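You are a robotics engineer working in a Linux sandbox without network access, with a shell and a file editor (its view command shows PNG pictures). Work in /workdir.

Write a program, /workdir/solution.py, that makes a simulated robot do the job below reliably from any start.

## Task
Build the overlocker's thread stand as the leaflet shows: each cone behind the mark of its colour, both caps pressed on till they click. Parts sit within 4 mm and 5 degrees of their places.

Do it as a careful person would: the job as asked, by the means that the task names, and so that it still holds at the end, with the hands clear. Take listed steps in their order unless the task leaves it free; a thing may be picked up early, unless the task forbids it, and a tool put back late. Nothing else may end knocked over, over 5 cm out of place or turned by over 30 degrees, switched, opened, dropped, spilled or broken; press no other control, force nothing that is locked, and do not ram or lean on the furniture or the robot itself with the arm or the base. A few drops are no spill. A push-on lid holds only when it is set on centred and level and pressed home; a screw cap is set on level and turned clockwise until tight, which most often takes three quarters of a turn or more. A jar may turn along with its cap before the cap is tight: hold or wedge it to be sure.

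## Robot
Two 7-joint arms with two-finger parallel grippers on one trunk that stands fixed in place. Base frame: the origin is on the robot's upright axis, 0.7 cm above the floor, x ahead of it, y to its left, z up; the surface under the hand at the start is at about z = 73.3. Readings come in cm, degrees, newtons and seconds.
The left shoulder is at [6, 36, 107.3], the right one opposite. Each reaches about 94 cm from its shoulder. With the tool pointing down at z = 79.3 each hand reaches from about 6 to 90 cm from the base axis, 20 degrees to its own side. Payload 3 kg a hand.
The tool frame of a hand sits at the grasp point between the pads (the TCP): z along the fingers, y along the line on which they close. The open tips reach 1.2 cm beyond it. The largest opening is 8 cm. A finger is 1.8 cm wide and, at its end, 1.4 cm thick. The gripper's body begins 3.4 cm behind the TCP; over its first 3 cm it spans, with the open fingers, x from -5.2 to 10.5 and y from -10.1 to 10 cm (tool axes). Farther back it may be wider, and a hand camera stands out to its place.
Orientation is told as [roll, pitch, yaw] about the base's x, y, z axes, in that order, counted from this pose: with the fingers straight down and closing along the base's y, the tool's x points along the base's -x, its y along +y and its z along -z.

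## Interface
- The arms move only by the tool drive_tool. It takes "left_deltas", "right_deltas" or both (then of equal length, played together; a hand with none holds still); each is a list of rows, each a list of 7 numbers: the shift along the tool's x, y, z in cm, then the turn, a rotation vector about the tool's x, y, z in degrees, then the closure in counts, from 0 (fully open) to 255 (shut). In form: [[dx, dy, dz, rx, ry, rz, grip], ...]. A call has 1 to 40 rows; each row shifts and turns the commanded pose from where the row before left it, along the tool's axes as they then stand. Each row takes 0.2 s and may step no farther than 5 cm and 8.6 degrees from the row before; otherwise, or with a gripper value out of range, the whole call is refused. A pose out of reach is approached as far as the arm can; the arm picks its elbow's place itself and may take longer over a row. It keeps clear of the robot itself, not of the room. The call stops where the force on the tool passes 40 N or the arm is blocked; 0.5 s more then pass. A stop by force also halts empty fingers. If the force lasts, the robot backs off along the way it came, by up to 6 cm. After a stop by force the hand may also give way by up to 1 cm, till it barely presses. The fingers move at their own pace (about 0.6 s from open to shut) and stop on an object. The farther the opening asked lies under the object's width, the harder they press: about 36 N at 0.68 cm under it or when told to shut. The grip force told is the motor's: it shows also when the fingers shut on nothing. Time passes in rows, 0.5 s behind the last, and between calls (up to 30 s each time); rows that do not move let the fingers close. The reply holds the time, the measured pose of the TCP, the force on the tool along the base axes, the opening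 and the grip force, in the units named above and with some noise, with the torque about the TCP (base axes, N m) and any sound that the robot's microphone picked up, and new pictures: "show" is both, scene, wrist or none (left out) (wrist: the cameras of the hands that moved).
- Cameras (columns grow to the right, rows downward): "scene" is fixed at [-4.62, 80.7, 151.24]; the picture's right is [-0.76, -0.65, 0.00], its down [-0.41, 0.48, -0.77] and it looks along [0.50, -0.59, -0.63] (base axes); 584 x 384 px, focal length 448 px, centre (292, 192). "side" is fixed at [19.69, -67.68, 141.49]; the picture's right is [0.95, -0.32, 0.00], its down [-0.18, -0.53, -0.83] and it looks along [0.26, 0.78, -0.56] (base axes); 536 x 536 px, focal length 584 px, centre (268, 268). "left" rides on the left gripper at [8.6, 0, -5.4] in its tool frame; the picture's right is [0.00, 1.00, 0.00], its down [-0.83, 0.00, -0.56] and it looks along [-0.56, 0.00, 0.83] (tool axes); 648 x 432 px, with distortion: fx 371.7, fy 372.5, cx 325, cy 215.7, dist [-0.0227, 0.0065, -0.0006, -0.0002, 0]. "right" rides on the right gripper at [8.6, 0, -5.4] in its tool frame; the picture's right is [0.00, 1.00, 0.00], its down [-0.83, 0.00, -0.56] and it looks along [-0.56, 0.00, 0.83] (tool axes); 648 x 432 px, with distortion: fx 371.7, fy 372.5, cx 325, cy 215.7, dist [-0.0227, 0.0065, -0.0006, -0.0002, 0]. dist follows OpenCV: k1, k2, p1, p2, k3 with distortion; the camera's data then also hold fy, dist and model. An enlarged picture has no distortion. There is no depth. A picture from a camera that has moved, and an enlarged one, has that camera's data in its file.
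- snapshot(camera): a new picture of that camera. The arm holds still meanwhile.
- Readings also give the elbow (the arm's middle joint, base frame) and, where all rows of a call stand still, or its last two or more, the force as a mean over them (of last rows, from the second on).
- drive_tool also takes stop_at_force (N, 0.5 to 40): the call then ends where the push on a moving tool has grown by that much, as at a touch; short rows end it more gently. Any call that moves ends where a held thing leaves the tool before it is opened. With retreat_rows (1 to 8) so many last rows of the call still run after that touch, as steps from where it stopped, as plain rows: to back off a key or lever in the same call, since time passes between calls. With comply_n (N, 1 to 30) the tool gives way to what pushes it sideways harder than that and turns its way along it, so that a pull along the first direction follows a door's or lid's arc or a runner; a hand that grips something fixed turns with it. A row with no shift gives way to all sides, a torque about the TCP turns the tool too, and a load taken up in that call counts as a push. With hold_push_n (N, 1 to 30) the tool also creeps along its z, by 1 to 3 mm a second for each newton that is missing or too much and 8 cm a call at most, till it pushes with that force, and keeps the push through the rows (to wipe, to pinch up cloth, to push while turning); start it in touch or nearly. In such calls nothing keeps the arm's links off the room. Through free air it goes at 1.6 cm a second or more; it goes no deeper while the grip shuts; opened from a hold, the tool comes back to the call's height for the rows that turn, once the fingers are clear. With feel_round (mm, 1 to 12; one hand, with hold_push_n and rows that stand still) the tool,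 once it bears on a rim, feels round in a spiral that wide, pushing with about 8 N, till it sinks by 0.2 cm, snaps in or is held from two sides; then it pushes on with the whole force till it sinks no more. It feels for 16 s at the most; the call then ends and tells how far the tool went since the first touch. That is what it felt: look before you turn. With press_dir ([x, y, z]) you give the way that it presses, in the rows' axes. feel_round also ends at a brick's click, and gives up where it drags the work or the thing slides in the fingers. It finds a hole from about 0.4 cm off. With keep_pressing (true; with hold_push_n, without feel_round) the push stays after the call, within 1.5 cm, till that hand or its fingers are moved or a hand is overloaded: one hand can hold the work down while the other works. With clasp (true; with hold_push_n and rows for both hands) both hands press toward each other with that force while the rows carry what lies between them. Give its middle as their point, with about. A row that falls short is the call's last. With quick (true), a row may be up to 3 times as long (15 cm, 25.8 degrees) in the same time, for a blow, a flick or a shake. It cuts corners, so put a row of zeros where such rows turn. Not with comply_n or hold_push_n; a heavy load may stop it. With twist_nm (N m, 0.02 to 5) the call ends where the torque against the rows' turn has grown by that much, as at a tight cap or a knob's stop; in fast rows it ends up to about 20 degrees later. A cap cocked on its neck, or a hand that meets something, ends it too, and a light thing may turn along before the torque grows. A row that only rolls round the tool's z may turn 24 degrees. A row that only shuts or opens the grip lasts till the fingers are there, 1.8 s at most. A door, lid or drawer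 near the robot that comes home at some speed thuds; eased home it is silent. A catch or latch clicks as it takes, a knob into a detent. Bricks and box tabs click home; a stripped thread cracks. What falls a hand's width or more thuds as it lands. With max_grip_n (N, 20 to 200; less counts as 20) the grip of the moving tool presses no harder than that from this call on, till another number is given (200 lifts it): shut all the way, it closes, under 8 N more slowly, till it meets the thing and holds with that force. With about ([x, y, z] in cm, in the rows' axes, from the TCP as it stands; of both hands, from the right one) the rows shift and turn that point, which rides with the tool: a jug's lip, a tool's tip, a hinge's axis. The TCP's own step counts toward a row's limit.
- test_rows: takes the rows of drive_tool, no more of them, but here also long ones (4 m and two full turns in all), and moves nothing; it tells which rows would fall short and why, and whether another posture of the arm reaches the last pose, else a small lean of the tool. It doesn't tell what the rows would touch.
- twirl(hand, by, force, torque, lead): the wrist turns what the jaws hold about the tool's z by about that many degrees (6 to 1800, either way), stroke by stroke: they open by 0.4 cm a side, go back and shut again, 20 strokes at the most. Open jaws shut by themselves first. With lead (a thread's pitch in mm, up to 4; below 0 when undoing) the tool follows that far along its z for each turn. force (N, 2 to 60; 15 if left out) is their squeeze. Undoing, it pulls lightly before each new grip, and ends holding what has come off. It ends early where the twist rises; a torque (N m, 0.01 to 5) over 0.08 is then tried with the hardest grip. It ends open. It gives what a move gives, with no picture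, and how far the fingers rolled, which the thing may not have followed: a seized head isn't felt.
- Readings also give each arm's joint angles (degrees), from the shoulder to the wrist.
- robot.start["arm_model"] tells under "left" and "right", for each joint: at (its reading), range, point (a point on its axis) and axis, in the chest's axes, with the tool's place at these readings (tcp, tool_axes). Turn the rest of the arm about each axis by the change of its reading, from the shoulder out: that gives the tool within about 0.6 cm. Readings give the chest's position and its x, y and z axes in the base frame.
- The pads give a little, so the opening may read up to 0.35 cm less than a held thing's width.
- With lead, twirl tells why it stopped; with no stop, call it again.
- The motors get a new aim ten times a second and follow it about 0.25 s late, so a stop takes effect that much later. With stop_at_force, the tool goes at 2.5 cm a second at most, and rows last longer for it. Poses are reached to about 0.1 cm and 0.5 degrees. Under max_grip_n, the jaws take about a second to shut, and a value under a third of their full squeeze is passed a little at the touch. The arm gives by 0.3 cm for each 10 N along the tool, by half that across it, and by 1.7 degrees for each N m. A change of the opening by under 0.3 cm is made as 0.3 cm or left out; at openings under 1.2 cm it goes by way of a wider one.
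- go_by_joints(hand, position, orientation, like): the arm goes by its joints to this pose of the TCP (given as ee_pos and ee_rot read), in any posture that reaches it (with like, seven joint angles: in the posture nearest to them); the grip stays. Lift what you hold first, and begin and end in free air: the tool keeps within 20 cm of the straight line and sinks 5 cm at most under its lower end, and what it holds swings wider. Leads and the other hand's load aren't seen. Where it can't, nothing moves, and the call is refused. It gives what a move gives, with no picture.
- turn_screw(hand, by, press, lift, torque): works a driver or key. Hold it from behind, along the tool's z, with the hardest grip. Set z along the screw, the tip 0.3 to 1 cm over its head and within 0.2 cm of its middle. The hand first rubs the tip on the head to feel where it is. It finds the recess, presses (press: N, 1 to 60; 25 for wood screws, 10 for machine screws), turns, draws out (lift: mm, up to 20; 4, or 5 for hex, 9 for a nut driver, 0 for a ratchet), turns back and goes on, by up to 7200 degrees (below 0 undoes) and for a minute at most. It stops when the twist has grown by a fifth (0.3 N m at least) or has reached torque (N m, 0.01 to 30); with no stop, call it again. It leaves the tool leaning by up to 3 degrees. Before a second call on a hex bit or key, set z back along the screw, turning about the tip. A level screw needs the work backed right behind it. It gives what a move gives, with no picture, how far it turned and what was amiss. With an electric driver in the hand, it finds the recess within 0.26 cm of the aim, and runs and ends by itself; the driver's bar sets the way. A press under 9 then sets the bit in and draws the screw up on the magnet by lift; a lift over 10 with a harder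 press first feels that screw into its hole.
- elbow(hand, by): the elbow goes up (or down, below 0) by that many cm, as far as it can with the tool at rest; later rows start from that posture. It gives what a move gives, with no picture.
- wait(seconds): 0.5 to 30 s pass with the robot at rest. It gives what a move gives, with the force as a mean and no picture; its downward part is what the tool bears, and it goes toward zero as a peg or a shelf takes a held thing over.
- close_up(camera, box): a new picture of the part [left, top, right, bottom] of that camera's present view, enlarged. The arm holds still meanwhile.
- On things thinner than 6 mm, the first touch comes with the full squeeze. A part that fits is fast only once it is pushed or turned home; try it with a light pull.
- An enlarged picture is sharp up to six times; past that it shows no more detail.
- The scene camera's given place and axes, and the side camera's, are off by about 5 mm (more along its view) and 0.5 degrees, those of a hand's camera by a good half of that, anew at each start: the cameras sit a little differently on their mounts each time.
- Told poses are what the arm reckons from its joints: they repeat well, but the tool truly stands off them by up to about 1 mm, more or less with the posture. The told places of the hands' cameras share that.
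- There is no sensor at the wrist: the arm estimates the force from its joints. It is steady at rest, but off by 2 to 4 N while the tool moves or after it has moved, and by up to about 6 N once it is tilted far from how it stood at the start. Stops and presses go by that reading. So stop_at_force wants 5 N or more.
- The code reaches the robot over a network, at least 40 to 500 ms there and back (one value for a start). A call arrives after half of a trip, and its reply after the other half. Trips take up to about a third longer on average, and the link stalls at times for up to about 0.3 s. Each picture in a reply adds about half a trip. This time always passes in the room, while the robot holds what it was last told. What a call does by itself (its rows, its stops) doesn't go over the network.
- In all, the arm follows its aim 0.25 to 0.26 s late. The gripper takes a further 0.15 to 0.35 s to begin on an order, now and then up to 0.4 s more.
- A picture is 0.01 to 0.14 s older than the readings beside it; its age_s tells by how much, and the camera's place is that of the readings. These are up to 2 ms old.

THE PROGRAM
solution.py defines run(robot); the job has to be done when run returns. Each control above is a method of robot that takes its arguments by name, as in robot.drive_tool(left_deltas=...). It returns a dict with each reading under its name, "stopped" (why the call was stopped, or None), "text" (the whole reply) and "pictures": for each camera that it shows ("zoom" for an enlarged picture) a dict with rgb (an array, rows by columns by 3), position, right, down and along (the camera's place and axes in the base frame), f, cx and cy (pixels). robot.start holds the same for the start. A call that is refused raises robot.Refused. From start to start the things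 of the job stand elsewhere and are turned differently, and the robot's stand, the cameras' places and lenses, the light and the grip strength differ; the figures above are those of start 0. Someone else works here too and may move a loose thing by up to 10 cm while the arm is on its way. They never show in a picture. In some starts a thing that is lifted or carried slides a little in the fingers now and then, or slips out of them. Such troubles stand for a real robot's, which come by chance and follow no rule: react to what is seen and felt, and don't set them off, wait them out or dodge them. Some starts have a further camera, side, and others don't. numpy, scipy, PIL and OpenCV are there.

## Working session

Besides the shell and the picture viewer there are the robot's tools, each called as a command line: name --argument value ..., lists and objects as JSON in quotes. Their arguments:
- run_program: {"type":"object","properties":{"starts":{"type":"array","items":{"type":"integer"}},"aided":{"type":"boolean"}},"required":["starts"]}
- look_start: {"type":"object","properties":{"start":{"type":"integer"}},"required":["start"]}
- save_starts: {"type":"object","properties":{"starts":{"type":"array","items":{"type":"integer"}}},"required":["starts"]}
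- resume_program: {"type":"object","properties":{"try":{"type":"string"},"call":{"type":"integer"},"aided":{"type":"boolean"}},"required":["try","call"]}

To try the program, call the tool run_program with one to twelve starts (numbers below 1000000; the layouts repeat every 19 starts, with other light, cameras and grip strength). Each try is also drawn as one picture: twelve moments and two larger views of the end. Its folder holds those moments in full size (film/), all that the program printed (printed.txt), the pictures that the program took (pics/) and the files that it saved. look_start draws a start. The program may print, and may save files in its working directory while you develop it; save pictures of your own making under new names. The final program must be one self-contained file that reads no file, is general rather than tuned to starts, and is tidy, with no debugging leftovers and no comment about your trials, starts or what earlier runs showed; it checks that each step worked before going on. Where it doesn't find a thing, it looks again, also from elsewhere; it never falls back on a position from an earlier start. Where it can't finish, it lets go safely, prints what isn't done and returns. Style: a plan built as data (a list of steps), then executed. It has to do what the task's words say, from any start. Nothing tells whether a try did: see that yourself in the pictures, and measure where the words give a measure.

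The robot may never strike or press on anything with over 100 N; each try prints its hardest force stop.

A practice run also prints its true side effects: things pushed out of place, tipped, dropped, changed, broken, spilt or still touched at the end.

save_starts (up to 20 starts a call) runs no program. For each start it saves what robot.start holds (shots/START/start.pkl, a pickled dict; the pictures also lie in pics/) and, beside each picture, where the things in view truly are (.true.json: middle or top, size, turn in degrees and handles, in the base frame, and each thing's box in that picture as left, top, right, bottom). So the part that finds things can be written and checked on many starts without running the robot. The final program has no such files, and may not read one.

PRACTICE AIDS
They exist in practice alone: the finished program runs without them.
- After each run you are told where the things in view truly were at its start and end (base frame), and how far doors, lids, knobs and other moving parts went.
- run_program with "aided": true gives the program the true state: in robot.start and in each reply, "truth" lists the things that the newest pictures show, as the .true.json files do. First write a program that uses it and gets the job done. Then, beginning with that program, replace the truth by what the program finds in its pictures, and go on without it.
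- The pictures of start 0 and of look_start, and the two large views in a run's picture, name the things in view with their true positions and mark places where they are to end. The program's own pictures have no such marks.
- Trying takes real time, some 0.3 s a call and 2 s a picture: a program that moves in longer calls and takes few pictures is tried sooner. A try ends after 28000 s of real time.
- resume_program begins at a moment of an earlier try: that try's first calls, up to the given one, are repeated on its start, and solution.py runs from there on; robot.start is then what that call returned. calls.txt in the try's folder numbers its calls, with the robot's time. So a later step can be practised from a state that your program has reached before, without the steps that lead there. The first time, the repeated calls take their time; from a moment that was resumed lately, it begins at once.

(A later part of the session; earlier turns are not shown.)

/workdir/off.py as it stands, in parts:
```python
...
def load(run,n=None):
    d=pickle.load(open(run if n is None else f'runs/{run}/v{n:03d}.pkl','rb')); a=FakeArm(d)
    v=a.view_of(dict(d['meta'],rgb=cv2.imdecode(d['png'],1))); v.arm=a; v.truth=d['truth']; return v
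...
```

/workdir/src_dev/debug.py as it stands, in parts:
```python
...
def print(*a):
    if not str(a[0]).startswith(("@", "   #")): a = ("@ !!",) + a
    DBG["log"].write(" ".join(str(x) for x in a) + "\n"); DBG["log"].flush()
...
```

View /workdir/runs/023_start7605/film.png

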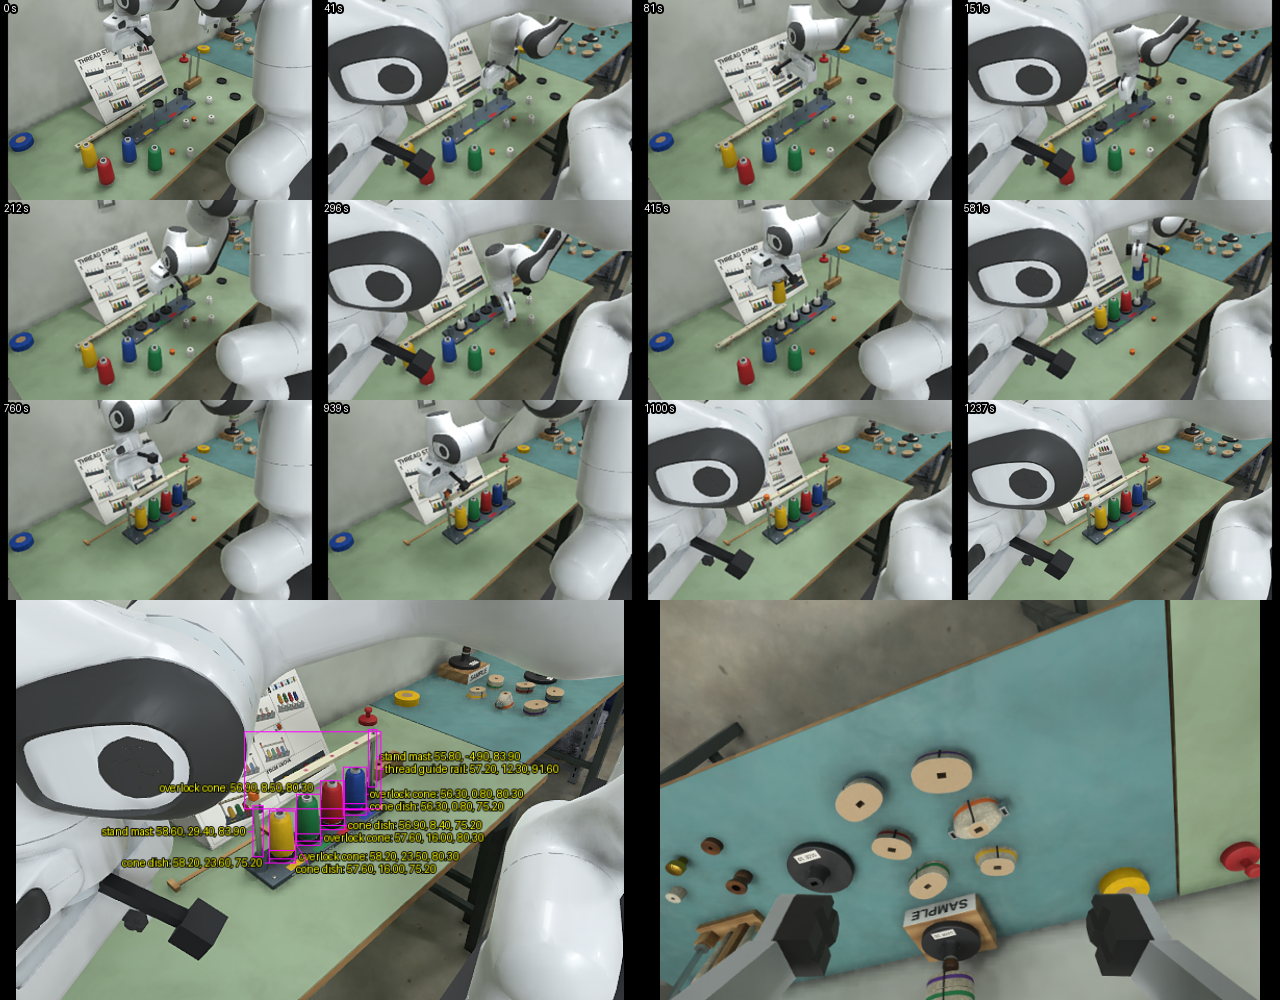

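View /workdir/v/ends0.png

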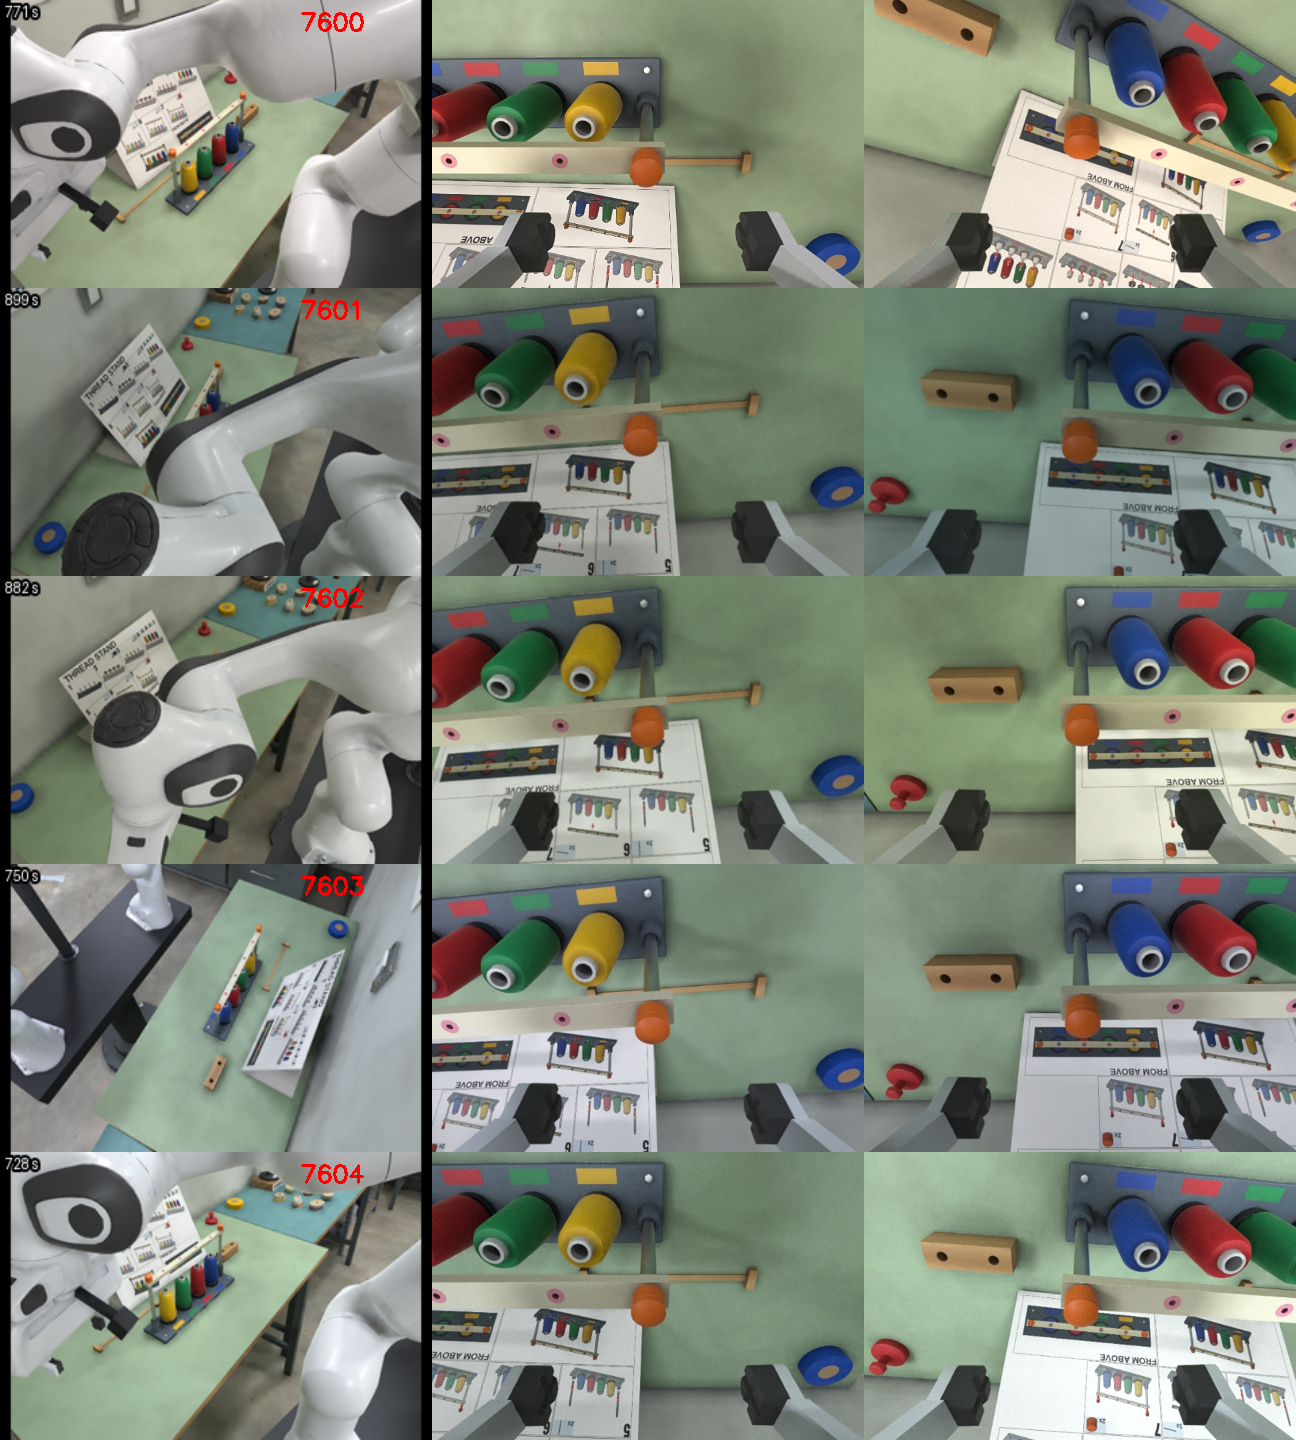

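View /workdir/v/ends1.png

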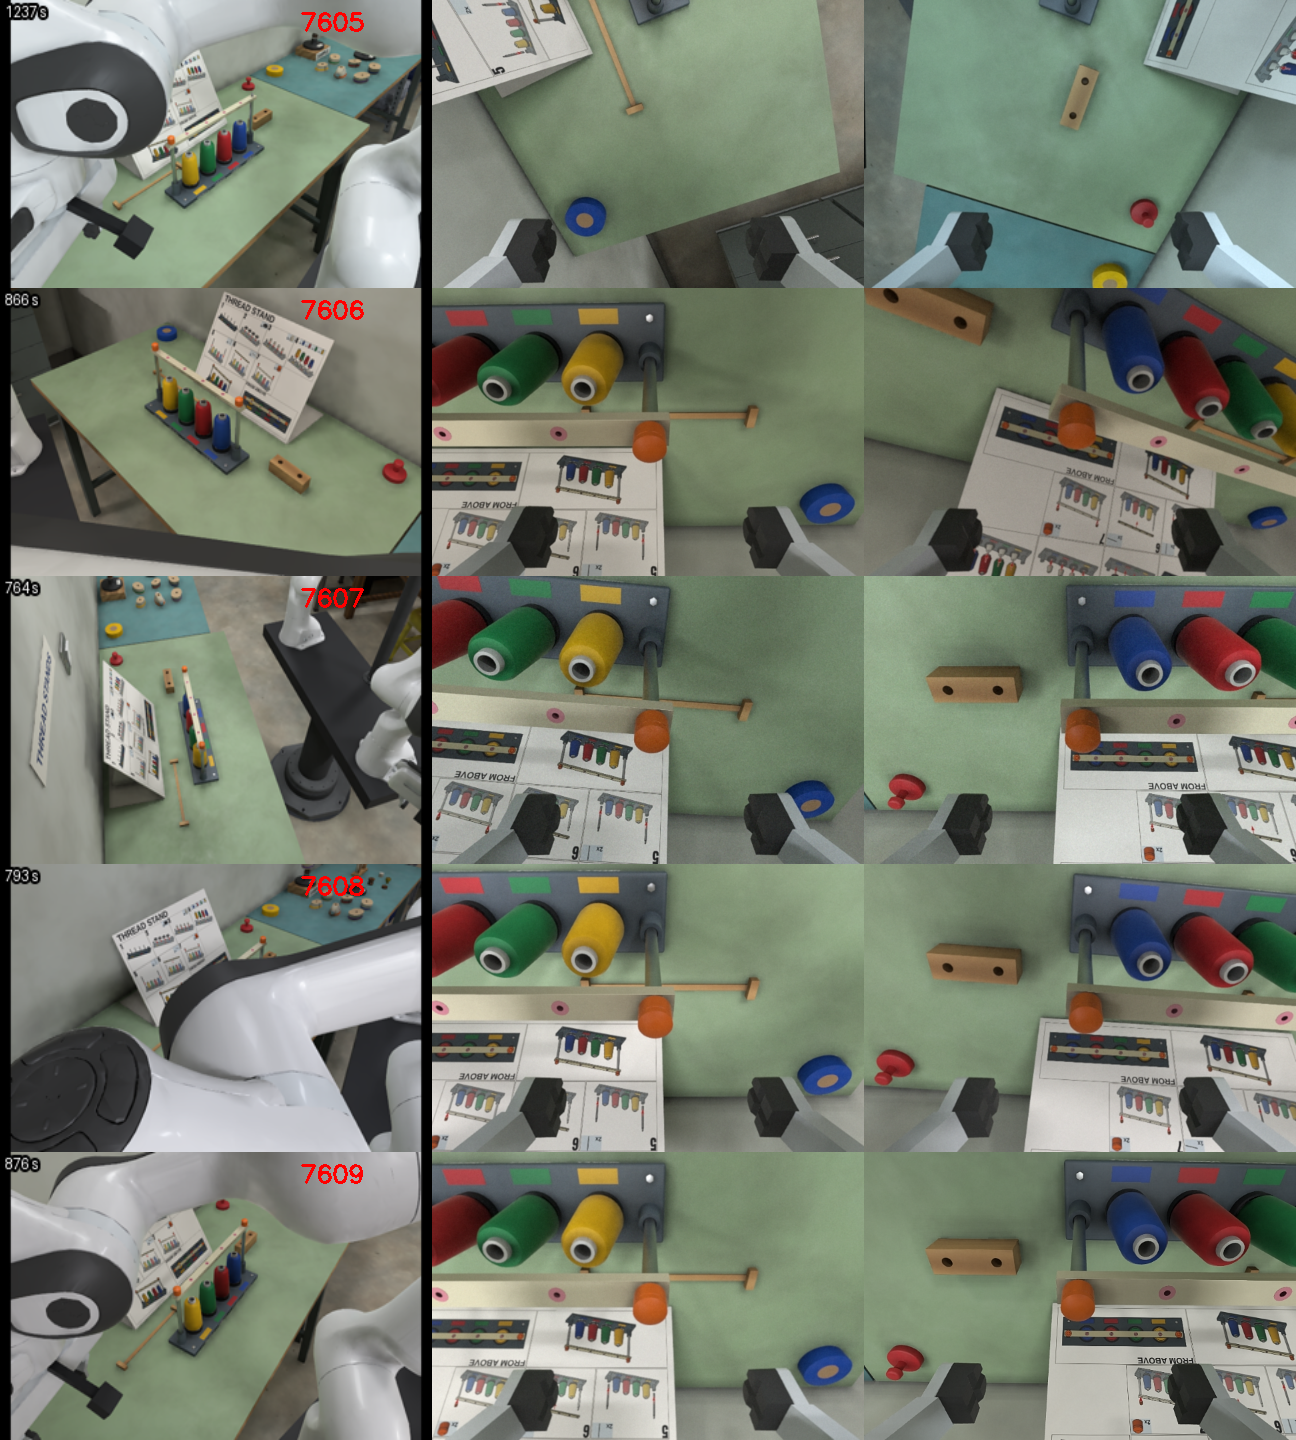

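View /workdir/v/ends2.png

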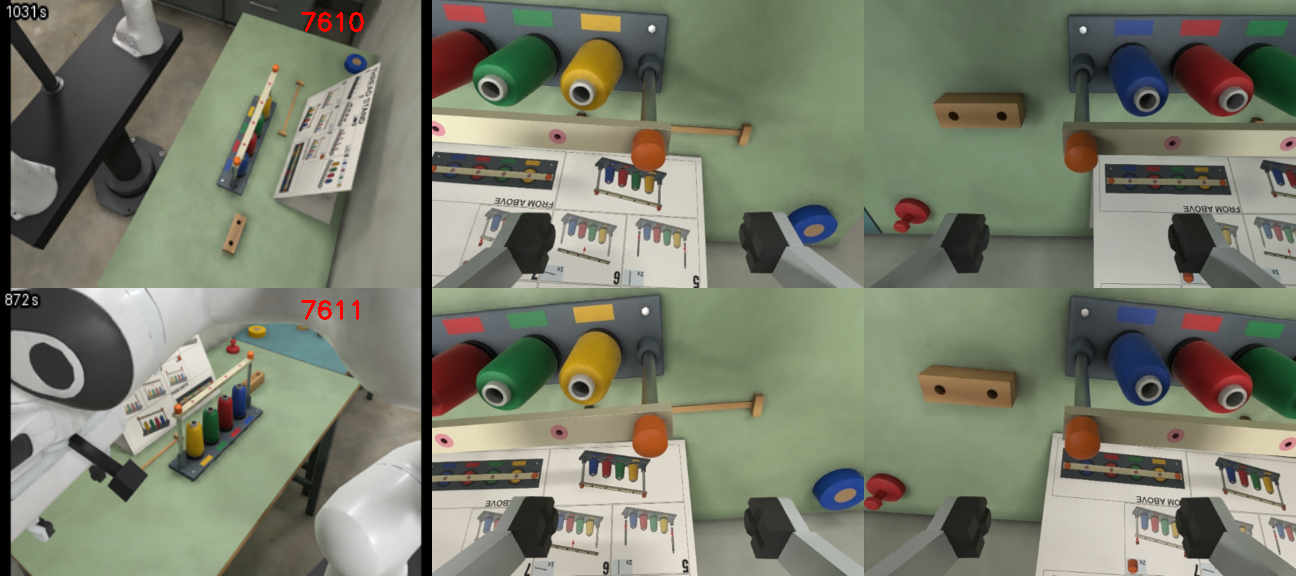

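```bash
cd /workdir && ls runs/023_start7605/pics | sed -n 1,400p | grep json | tr '\n' ' ' | cut -c1-2600; echo; cat src/6_room.py | grep -n "def round_the_front" -A22
```

```text
000_left.json 000_right.json 000_scene.json 000_side.json 004_left.json 006_left.json 009_left.json 011_left.json 014_left.json 018_right.json 020_right.json 023_right.json 025_right.json 028_right.json 030_right.json 033_right.json 036_right.json 041_left.json 043_left.json 046_left.json 049_left.json 052_left.json 060_left.json 063_left.json 073_left.json 078_right.json 086_right.json 088_right.json 098_right.json 102_left.json 110_left.json 112_left.json 120_left.json 124_right.json 131_right.json 134_right.json 143_right.json 145_right.json 152_right.json 154_right.json 163_right.json 166_right.json 172_right.json 174_right.json 183_right.json 185_right.json 192_right.json 194_right.json 203_right.json 205_right.json 212_right.json 214_right.json 222_right.json 226_left.json 234_left.json 236_left.json 244_left.json 246_left.json 254_left.json 256_left.json 265_left.json 267_left.json 275_left.json 277_left.json 285_left.json 287_left.json 298_left.json 300_left.json 302_left.json 305_left.json 308_right.json 315_right.json 317_right.json 325_right.json 329_left.json 336_left.json 337_zoom.json 339_left.json 340_zoom.json 348_left.json 351_right.json 357_right.json 358_zoom.json 361_right.json 362_zoom.json 372_right.json 375_left.json 382_left.json 385_left.json 393_left.json 395_left.json 406_left.json 408_left.json 410_left.json 412_left.json 414_left.json 416_left.json 418_left.json 421_right.json 423_right.json 425_right.json 428_right.json 430_right.json 432_right.json 434_right.json 437_left.json 439_left.json 441_left.json 443_left.json 446_left.json 448_left.json 450_left.json 452_left.json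 454_left.json 456_left.json 458_left.json 462_left.json 466_right.json 468_right.json 470_right.json 473_left.json 479_left.json 482_left.json 491_left.json 499_left.json 501_left.json 503_left.json 505_left.json 508_right.json 510_right.json 513_right.json 515_right.json 517_right.json 519_right.json 521_right.json 524_left.json 526_left.json 528_left.json 530_left.json 532_left.json 535_left.json 537_left.json 539_left.json 541_left.json 543_left.json 545_left.json 547_left.json 550_right.json 552_right.json 554_right.json 559_left.json 561_left.json 563_left.json 565_left.json 568_right.json 570_right.json 572_right.json 574_right.json 576_right.json 578_right.json 580_right.json 583_left.json 586_left.json 588_left.json 590_left.json 592_left.json 594_left.json 596_left.json 598_left.json 600_left.json 602_left.json 604_left.json 606_left.json 609_right.json 612_right.json 614_right.json 

88:    def round_the_front(self, line):
89-        """The line of poses, bent so that it passes in front of the stand."""
90-        x, y, _ = self.stand.inverse()([pose.p for pose in line]).T
91-        limits = np.maximum(np.maximum(x[0] - abs(y - y[0]), x[-1] - abs(y - y[-1])), -12)
92-        return [pose.shifted(self.stand.R[:, 0] * by) for pose, by in zip(line, np.minimum(limits - x, 0))]
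93-
94-    def parts(self, kind, colour):
95-        return [part for part in self.loose if part.sort == (kind, colour)]
96-
97-    def leaflet_solids(self):
98-        return [] if self.leaflet is None else [self.leaflet(LEAFLET_SKIN)]
99-
100-    def known_parts(self):
101-        return self.loose + list(self.mounted.values())
102-
103-    def part_solids(self, *without):
104-        return [part.pose(SKINS[part.kind]) for part in self.known_parts() if part not in without]
105-
106-    def unexplained(self, view):
107-        """The picture without all that is known to be there."""
108-        marks = [rectangle([MARK_X, y, 0], [1.0, 0, 0], [0, 2.4, 0]) for y in PIN_Y]
109-        sockets = [column(1.3, 0, SOCKET_HEIGHT, (0, y)) for y in SOCKET_Y]
110-        block = [] if self.block is None else [self.block(box_skin(BLOCK_SIZE))]
```

```bash
cd /workdir && for f in runs/0{10,11,12,13,15,17,22}_*/log.txt; do grep -B4 "slipped out" $f | grep -E "STOP|slipped" | cut -c1-150 | sed "s|^|$(basename $(dirname $f)) |"; done | cut -c1-170 | head -90
```

```text
010_start40    #54 153.0 l33  [58.18, 32.99, 88.86] [0.3, 11.8, 7.2] F [-0.6, -1.0, -0.4] w 0.0 26.2 q [-1, 17, 4, 124, 1, 51, 10] STOP stopped in row 32 (left ha
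010_start40 @ !! dish on pin 1: the dish has slipped out of the fingers
010_start41    #44 107.7 l29  [56.32, 20.9, 88.86] [-0.1, 12.0, -5.6] F [0.6, -0.2, -1.5] w 0.0 7.3 q [10, 17, 7, 123, 0, 52, 10] STOP stopped in row 21 (left han
010_start41 @ !! dish on pin 1: the dish has slipped out of the fingers
010_start43    #93 199.0 r38  [62.05, -25.26, 90.52] [-0.1, 11.5, 8.1] F [0.3, 0.6, 0.7] w 0.0 21.9 q [0, 22, 12, 113, -5, 57, 6] STOP stopped in row 10 (right ha
010_start43 @ !! dish on pin 4: the dish has slipped out of the fingers
011_start41    #134 285.5 l28  [46.8, 7.22, 80.95] [-0.2, 11.8, -29.0] F [-0.7, -0.5, -0.3] w 0.0 33.3 q [23, 24, 11, 128, -5, 40, 9] STOP stopped in row 11 (left
011_start41 @ !! adapter on pin 2: the adapter has slipped out of the fingers
011_start41    #328 718.9 l6  [65.52, 39.01, 78.25] [0.0, 24.0, 93.0] F [-0.5, 0.6, 0.3] w 0.0 32.4 q [7, 38, -15, 111, 50, 46, 48] STOP stopped in row 4 (left ha
011_start41 @ !! guide rail: the rail has slipped out of the fingers
011_start43    #62 131.3 l38  [72.84, -4.84, 85.17] [-0.2, -12.0, -69.7] F [0.6, 1.1, 0.6] w 0.0 14.5 q [20, 54, 15, 72, -6, 46, -38] STOP stopped in row 3 (left 
011_start43 @ !! dish on pin 2: the dish has slipped out of the fingers
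012_start57 @ !! dish on pin 1: the dish has slipped out of the fingers
012_start57 @ !! dish on pin 3: the dish has slipped out of the fingers
012_start57 @ !! yellow cone: the cone has slipped out of the fingers
012_start57    #383 961.8 l2  [37.81, 54.94, 84.82] [-0.1, 0.0, 29.7] F [-1.1, -0.6, 3.4] w 0.0 28.9 q [-130, 52, 85, 155, -75, 54, 49] STOP stopped in row 1 (lef
012_start57 @ !! red cone: the cone has slipped out of the fingers
012_start57 @ !! guide rail: the rail has slipped out of the fingers
012_start58 @ !! dish on pin 1: the dish has slipped out of the fingers
012_start58 @ !! dish on pin 2: the dish has slipped out of the fingers
012_start58 @ !! adapter on pin 1: the adapter has slipped out of the fingers
012_start59 @ !! dish on pin 3: the dish has slipped out of the fingers
012_start59 @ !! dish on pin 4: the dish has slipped out of the fingers
012_start59    #140 317.8 r34  [70.75, -17.92, 86.22] [-0.1, 23.8, 19.9] F [0.5, -0.9, 2.5] w 0.0 4.8 q [20, 52, -6, 67, 3, 84, -6] STOP stopped in row 5 (right h
012_start59 @ !! dish on pin 4: the dish has slipped out of the fingers
012_start59 @ !! adapter on pin 2: the adapter has slipped out of the fingers
012_start59 @ !! adapter on pin 3: the adapter has slipped out of the fingers
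012_start59 @ !! left mast: the mast has slipped out of the fingers
012_start60 @ !! dish on pin 3: the dish has slipped out of the fingers
012_start60 @ !! dish on pin 4: the dish has slipped out of the fingers
012_start60 @ !! adapter on pin 4: the adapter has slipped out of the fingers
012_start60 @ !! yellow cone: the cone has slipped out of the fingers
012_start60 @ !! blue cone: the cone has slipped out of the fingers
012_start61 @ !! dish on pin 3: the dish has slipped out of the fingers
012_start61 @ !! dish on pin 4: the dish has slipped out of the fingers
012_start61 @ !! adapter on pin 1: the adapter has slipped out of the fingers
012_start61 @ !! adapter on pin 2: the adapter has slipped out of the fingers
012_start61 @ !! red cone: the cone has slipped out of the fingers
012_start61 @ !! blue cone: the cone has slipped out of the fingers
012_start62 @ !! adapter on pin 3: the adapter has slipped out of the fingers
012_start62 @ !! green cone: the cone has slipped out of the fingers
012_start62 @ !! red cone: the cone has slipped out of the fingers
012_start62 @ !! left mast: the mast has slipped out of the fingers
012_start62 @ !! right mast: the mast has slipped out of the fingers
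013_start63 @ !! dish on pin 4: the dish has slipped out of the fingers
013_start63    #189 442.3 r23  [69.87, 1.66, 90.67] [-0.1, 0.0, 30.1] F [-0.2, -0.9, -1.4] w 0.0 26.0 q [44, 46, -19, 76, 16, 60, -7] STOP stopped in row 5 (right
013_start63 @ !! adapter on pin 3: the adapter has slipped out of the fingers
013_start63 @ !! adapter on pin 4: the adapter has slipped out of the fingers
013_start63 @ !! red cone: the cone has slipped out of the fingers
013_start63 @ !! blue cone: the cone has slipped out of the fingers
013_start63 @ !! left mast: the mast has slipped out of the fingers
013_start63 @ !! right mast: the mast has slipped out of the fingers
013_start63 @ !! guide rail: the rail has slipped out of the fingers
013_start64 @ !! dish on pin 1: the dish has slipped out of the fingers
013_start64 @ !! dish on pin 4: the dish has slipped out of the fingers
013_start64 @ !! adapter on pin 1: the adapter has slipped out of the fingers
013_start64    #348 1028.9 r5  [48.95, -2.37, 78.98] [0.0, 48.1, 54.9] F [1.3, -1.1, -0.1] w 0.0 24.3 q [16, 60, 35, 80, -33, 101, 5] STOP stopped in row 5 (right
013_start64 @ !! adapter on pin 1: the adapter has slipped out of the fingers
013_start64 @ !! adapter on pin 4: the adapter has slipped out of the fingers
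013_start64 @ !! left mast: the mast has slipped out of the fingers
013_start64 @ !! right mast: the mast has slipped out of the fingers
013_start64 @ !! right cap: the cap has slipped out of the fingers
013_start65 @ !! dish on pin 4: the dish has slipped out of the fingers
013_start65 @ !! adapter on pin 2: the adapter has slipped out of the fingers
013_start65 @ !! green cone: the cone has slipped out of the fingers
013_start65 @ !! left mast: the mast has slipped out of the fingers
013_start65 @ !! left cap: the cap has slipped out of the fingers
013_start76    #44 106.3 l17  [44.02, 25.29, 84.78] [-0.1, 12.2, 2.5] F [1.0, -2.2, 0.2] w 0.39 0.1 q [7, 6, 8, 149, 5, 37, 13] STOP stopped in row 6 (left hand):
013_start76 @ !! dish on pin 1: the dish has slipped out of the fingers
013_start76    #171 378.7 r34  [44.83, -7.61, 80.39] [-0.2, 11.2, 24.5] F [-0.1, -1.4, 0.9] w 0.0 32.4 q [20, 23, 15, 132, -7, 37, 16] STOP stopped in row 7 (righ
013_start76 @ !! adapter on pin 3: the adapter has slipped out of the fingers
013_start76 @ !! yellow cone: the cone has slipped out of the fingers
013_start76    #282 677.9 r3  [35.06, 23.61, 80.08] [-0.1, -0.1, 70.0] F [0.4, 0.2, 0.9] w 0.78 0.2 q [31, 50, 38, 98, -40, 46, 17] STOP stopped in row 1 (right h
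013_start76 @ !! yellow cone: the cone has slipped out of the fingers
013_start76 @ !! right mast: the mast has slipped out of the fingers
013_start76 @ !! guide rail: the rail has slipped out of the fingers
013_start76 @ !! left cap: the cap has slipped out of the fingers
013_start77 @ !! adapter on pin 2: the adapter has slipped out of the fingers
013_start77 @ !! red cone: the cone has slipped out of the fingers
013_start77 @ !! left cap: the cap has slipped out of the fingers
013_start78 @ !! green cone: the cone has slipped out of the fingers
013_start78 @ !! blue cone: the cone has slipped out of the fingers
013_start78 @ !! right mast: the mast has slipped out of the fingers
013_start78    #427 1104.3 l19  [67.84, 47.33, 90.32] [-0.3, 11.8, 87.2] F [0.9, -1.0, -0.9] w 0.0 21.4 q [6, 29, -21, 106, 27, 53, 57] STOP stopped in row 7 (lef
013_start78 @ !! guide rail: the rail has slipped out of the fingers
013_start78    #488 1244.6 r33  [45.21, 17.46, 88.18] [-0.1, -0.2, 39.5] F [0.5, 1.2, 0.6] w 0.0 21.7 q [30, 36, 27, 100, -21, 48, 27] STOP stopped in row 12 (rig
013_start78 @ !! right cap: the cap has slipped out of the fingers
022_start1902    #239 537.5 l6  [51.79, 41.61, 84.65] [-0.1, 0.1, 30.0] F [0.1, 0.0, -0.2] w 3.57 0.1 q [2, 11, -8, 145, 4, 25, 20] STOP stopped in row 6 (left hand
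022_start1902    #240 538.3 l2  [51.82, 41.61, 84.81] [-0.1, 0.1, 30.0] F [-0.9, 0.4, 4.2] w 0.0 0.3 q [2, 10, -8, 145, 4, 25, 20] STOP stopped in row 1 (left hand)
022_start1902 @ !! blue cone: the cone has slipped out of the fingers
```

```bash
cd /workdir && for n in 393 395 406 408; do python3 -c "
import json; d=json.load(open('runs/023_start7605/pics/${n}_left.json')); print($n, d['position'], d['along'])"; done; ls runs/023_start7605/pics | grep -E "^(39[6-9]|40[0-6])"; python3 - <<'E'
import cv2,numpy as np,glob
fs=[glob.glob(f'runs/023_start7605/pics/{n}_left.*g')[0] for n in (395,406,408,410)]
ims=[cv2.imread(f) for f in fs]
cv2.imwrite('v/m.png',np.vstack([np.hstack(ims[:2]),np.hstack(ims[2:])]))
E
```

```text
393 [56.86, 11.06, 106.43] [0.0281, 0.1837, -0.9825]
395 [33.32, 28.5, 87.61] [0.3607, -0.1285, -0.9238]
406 [47.94, 26.5, 109.24] [0.0762, -0.0061, -0.9971]
408 [42.15, 16.31, 120.03] [0.1382, 0.2964, -0.945]
406_left.json
406_left.png
```

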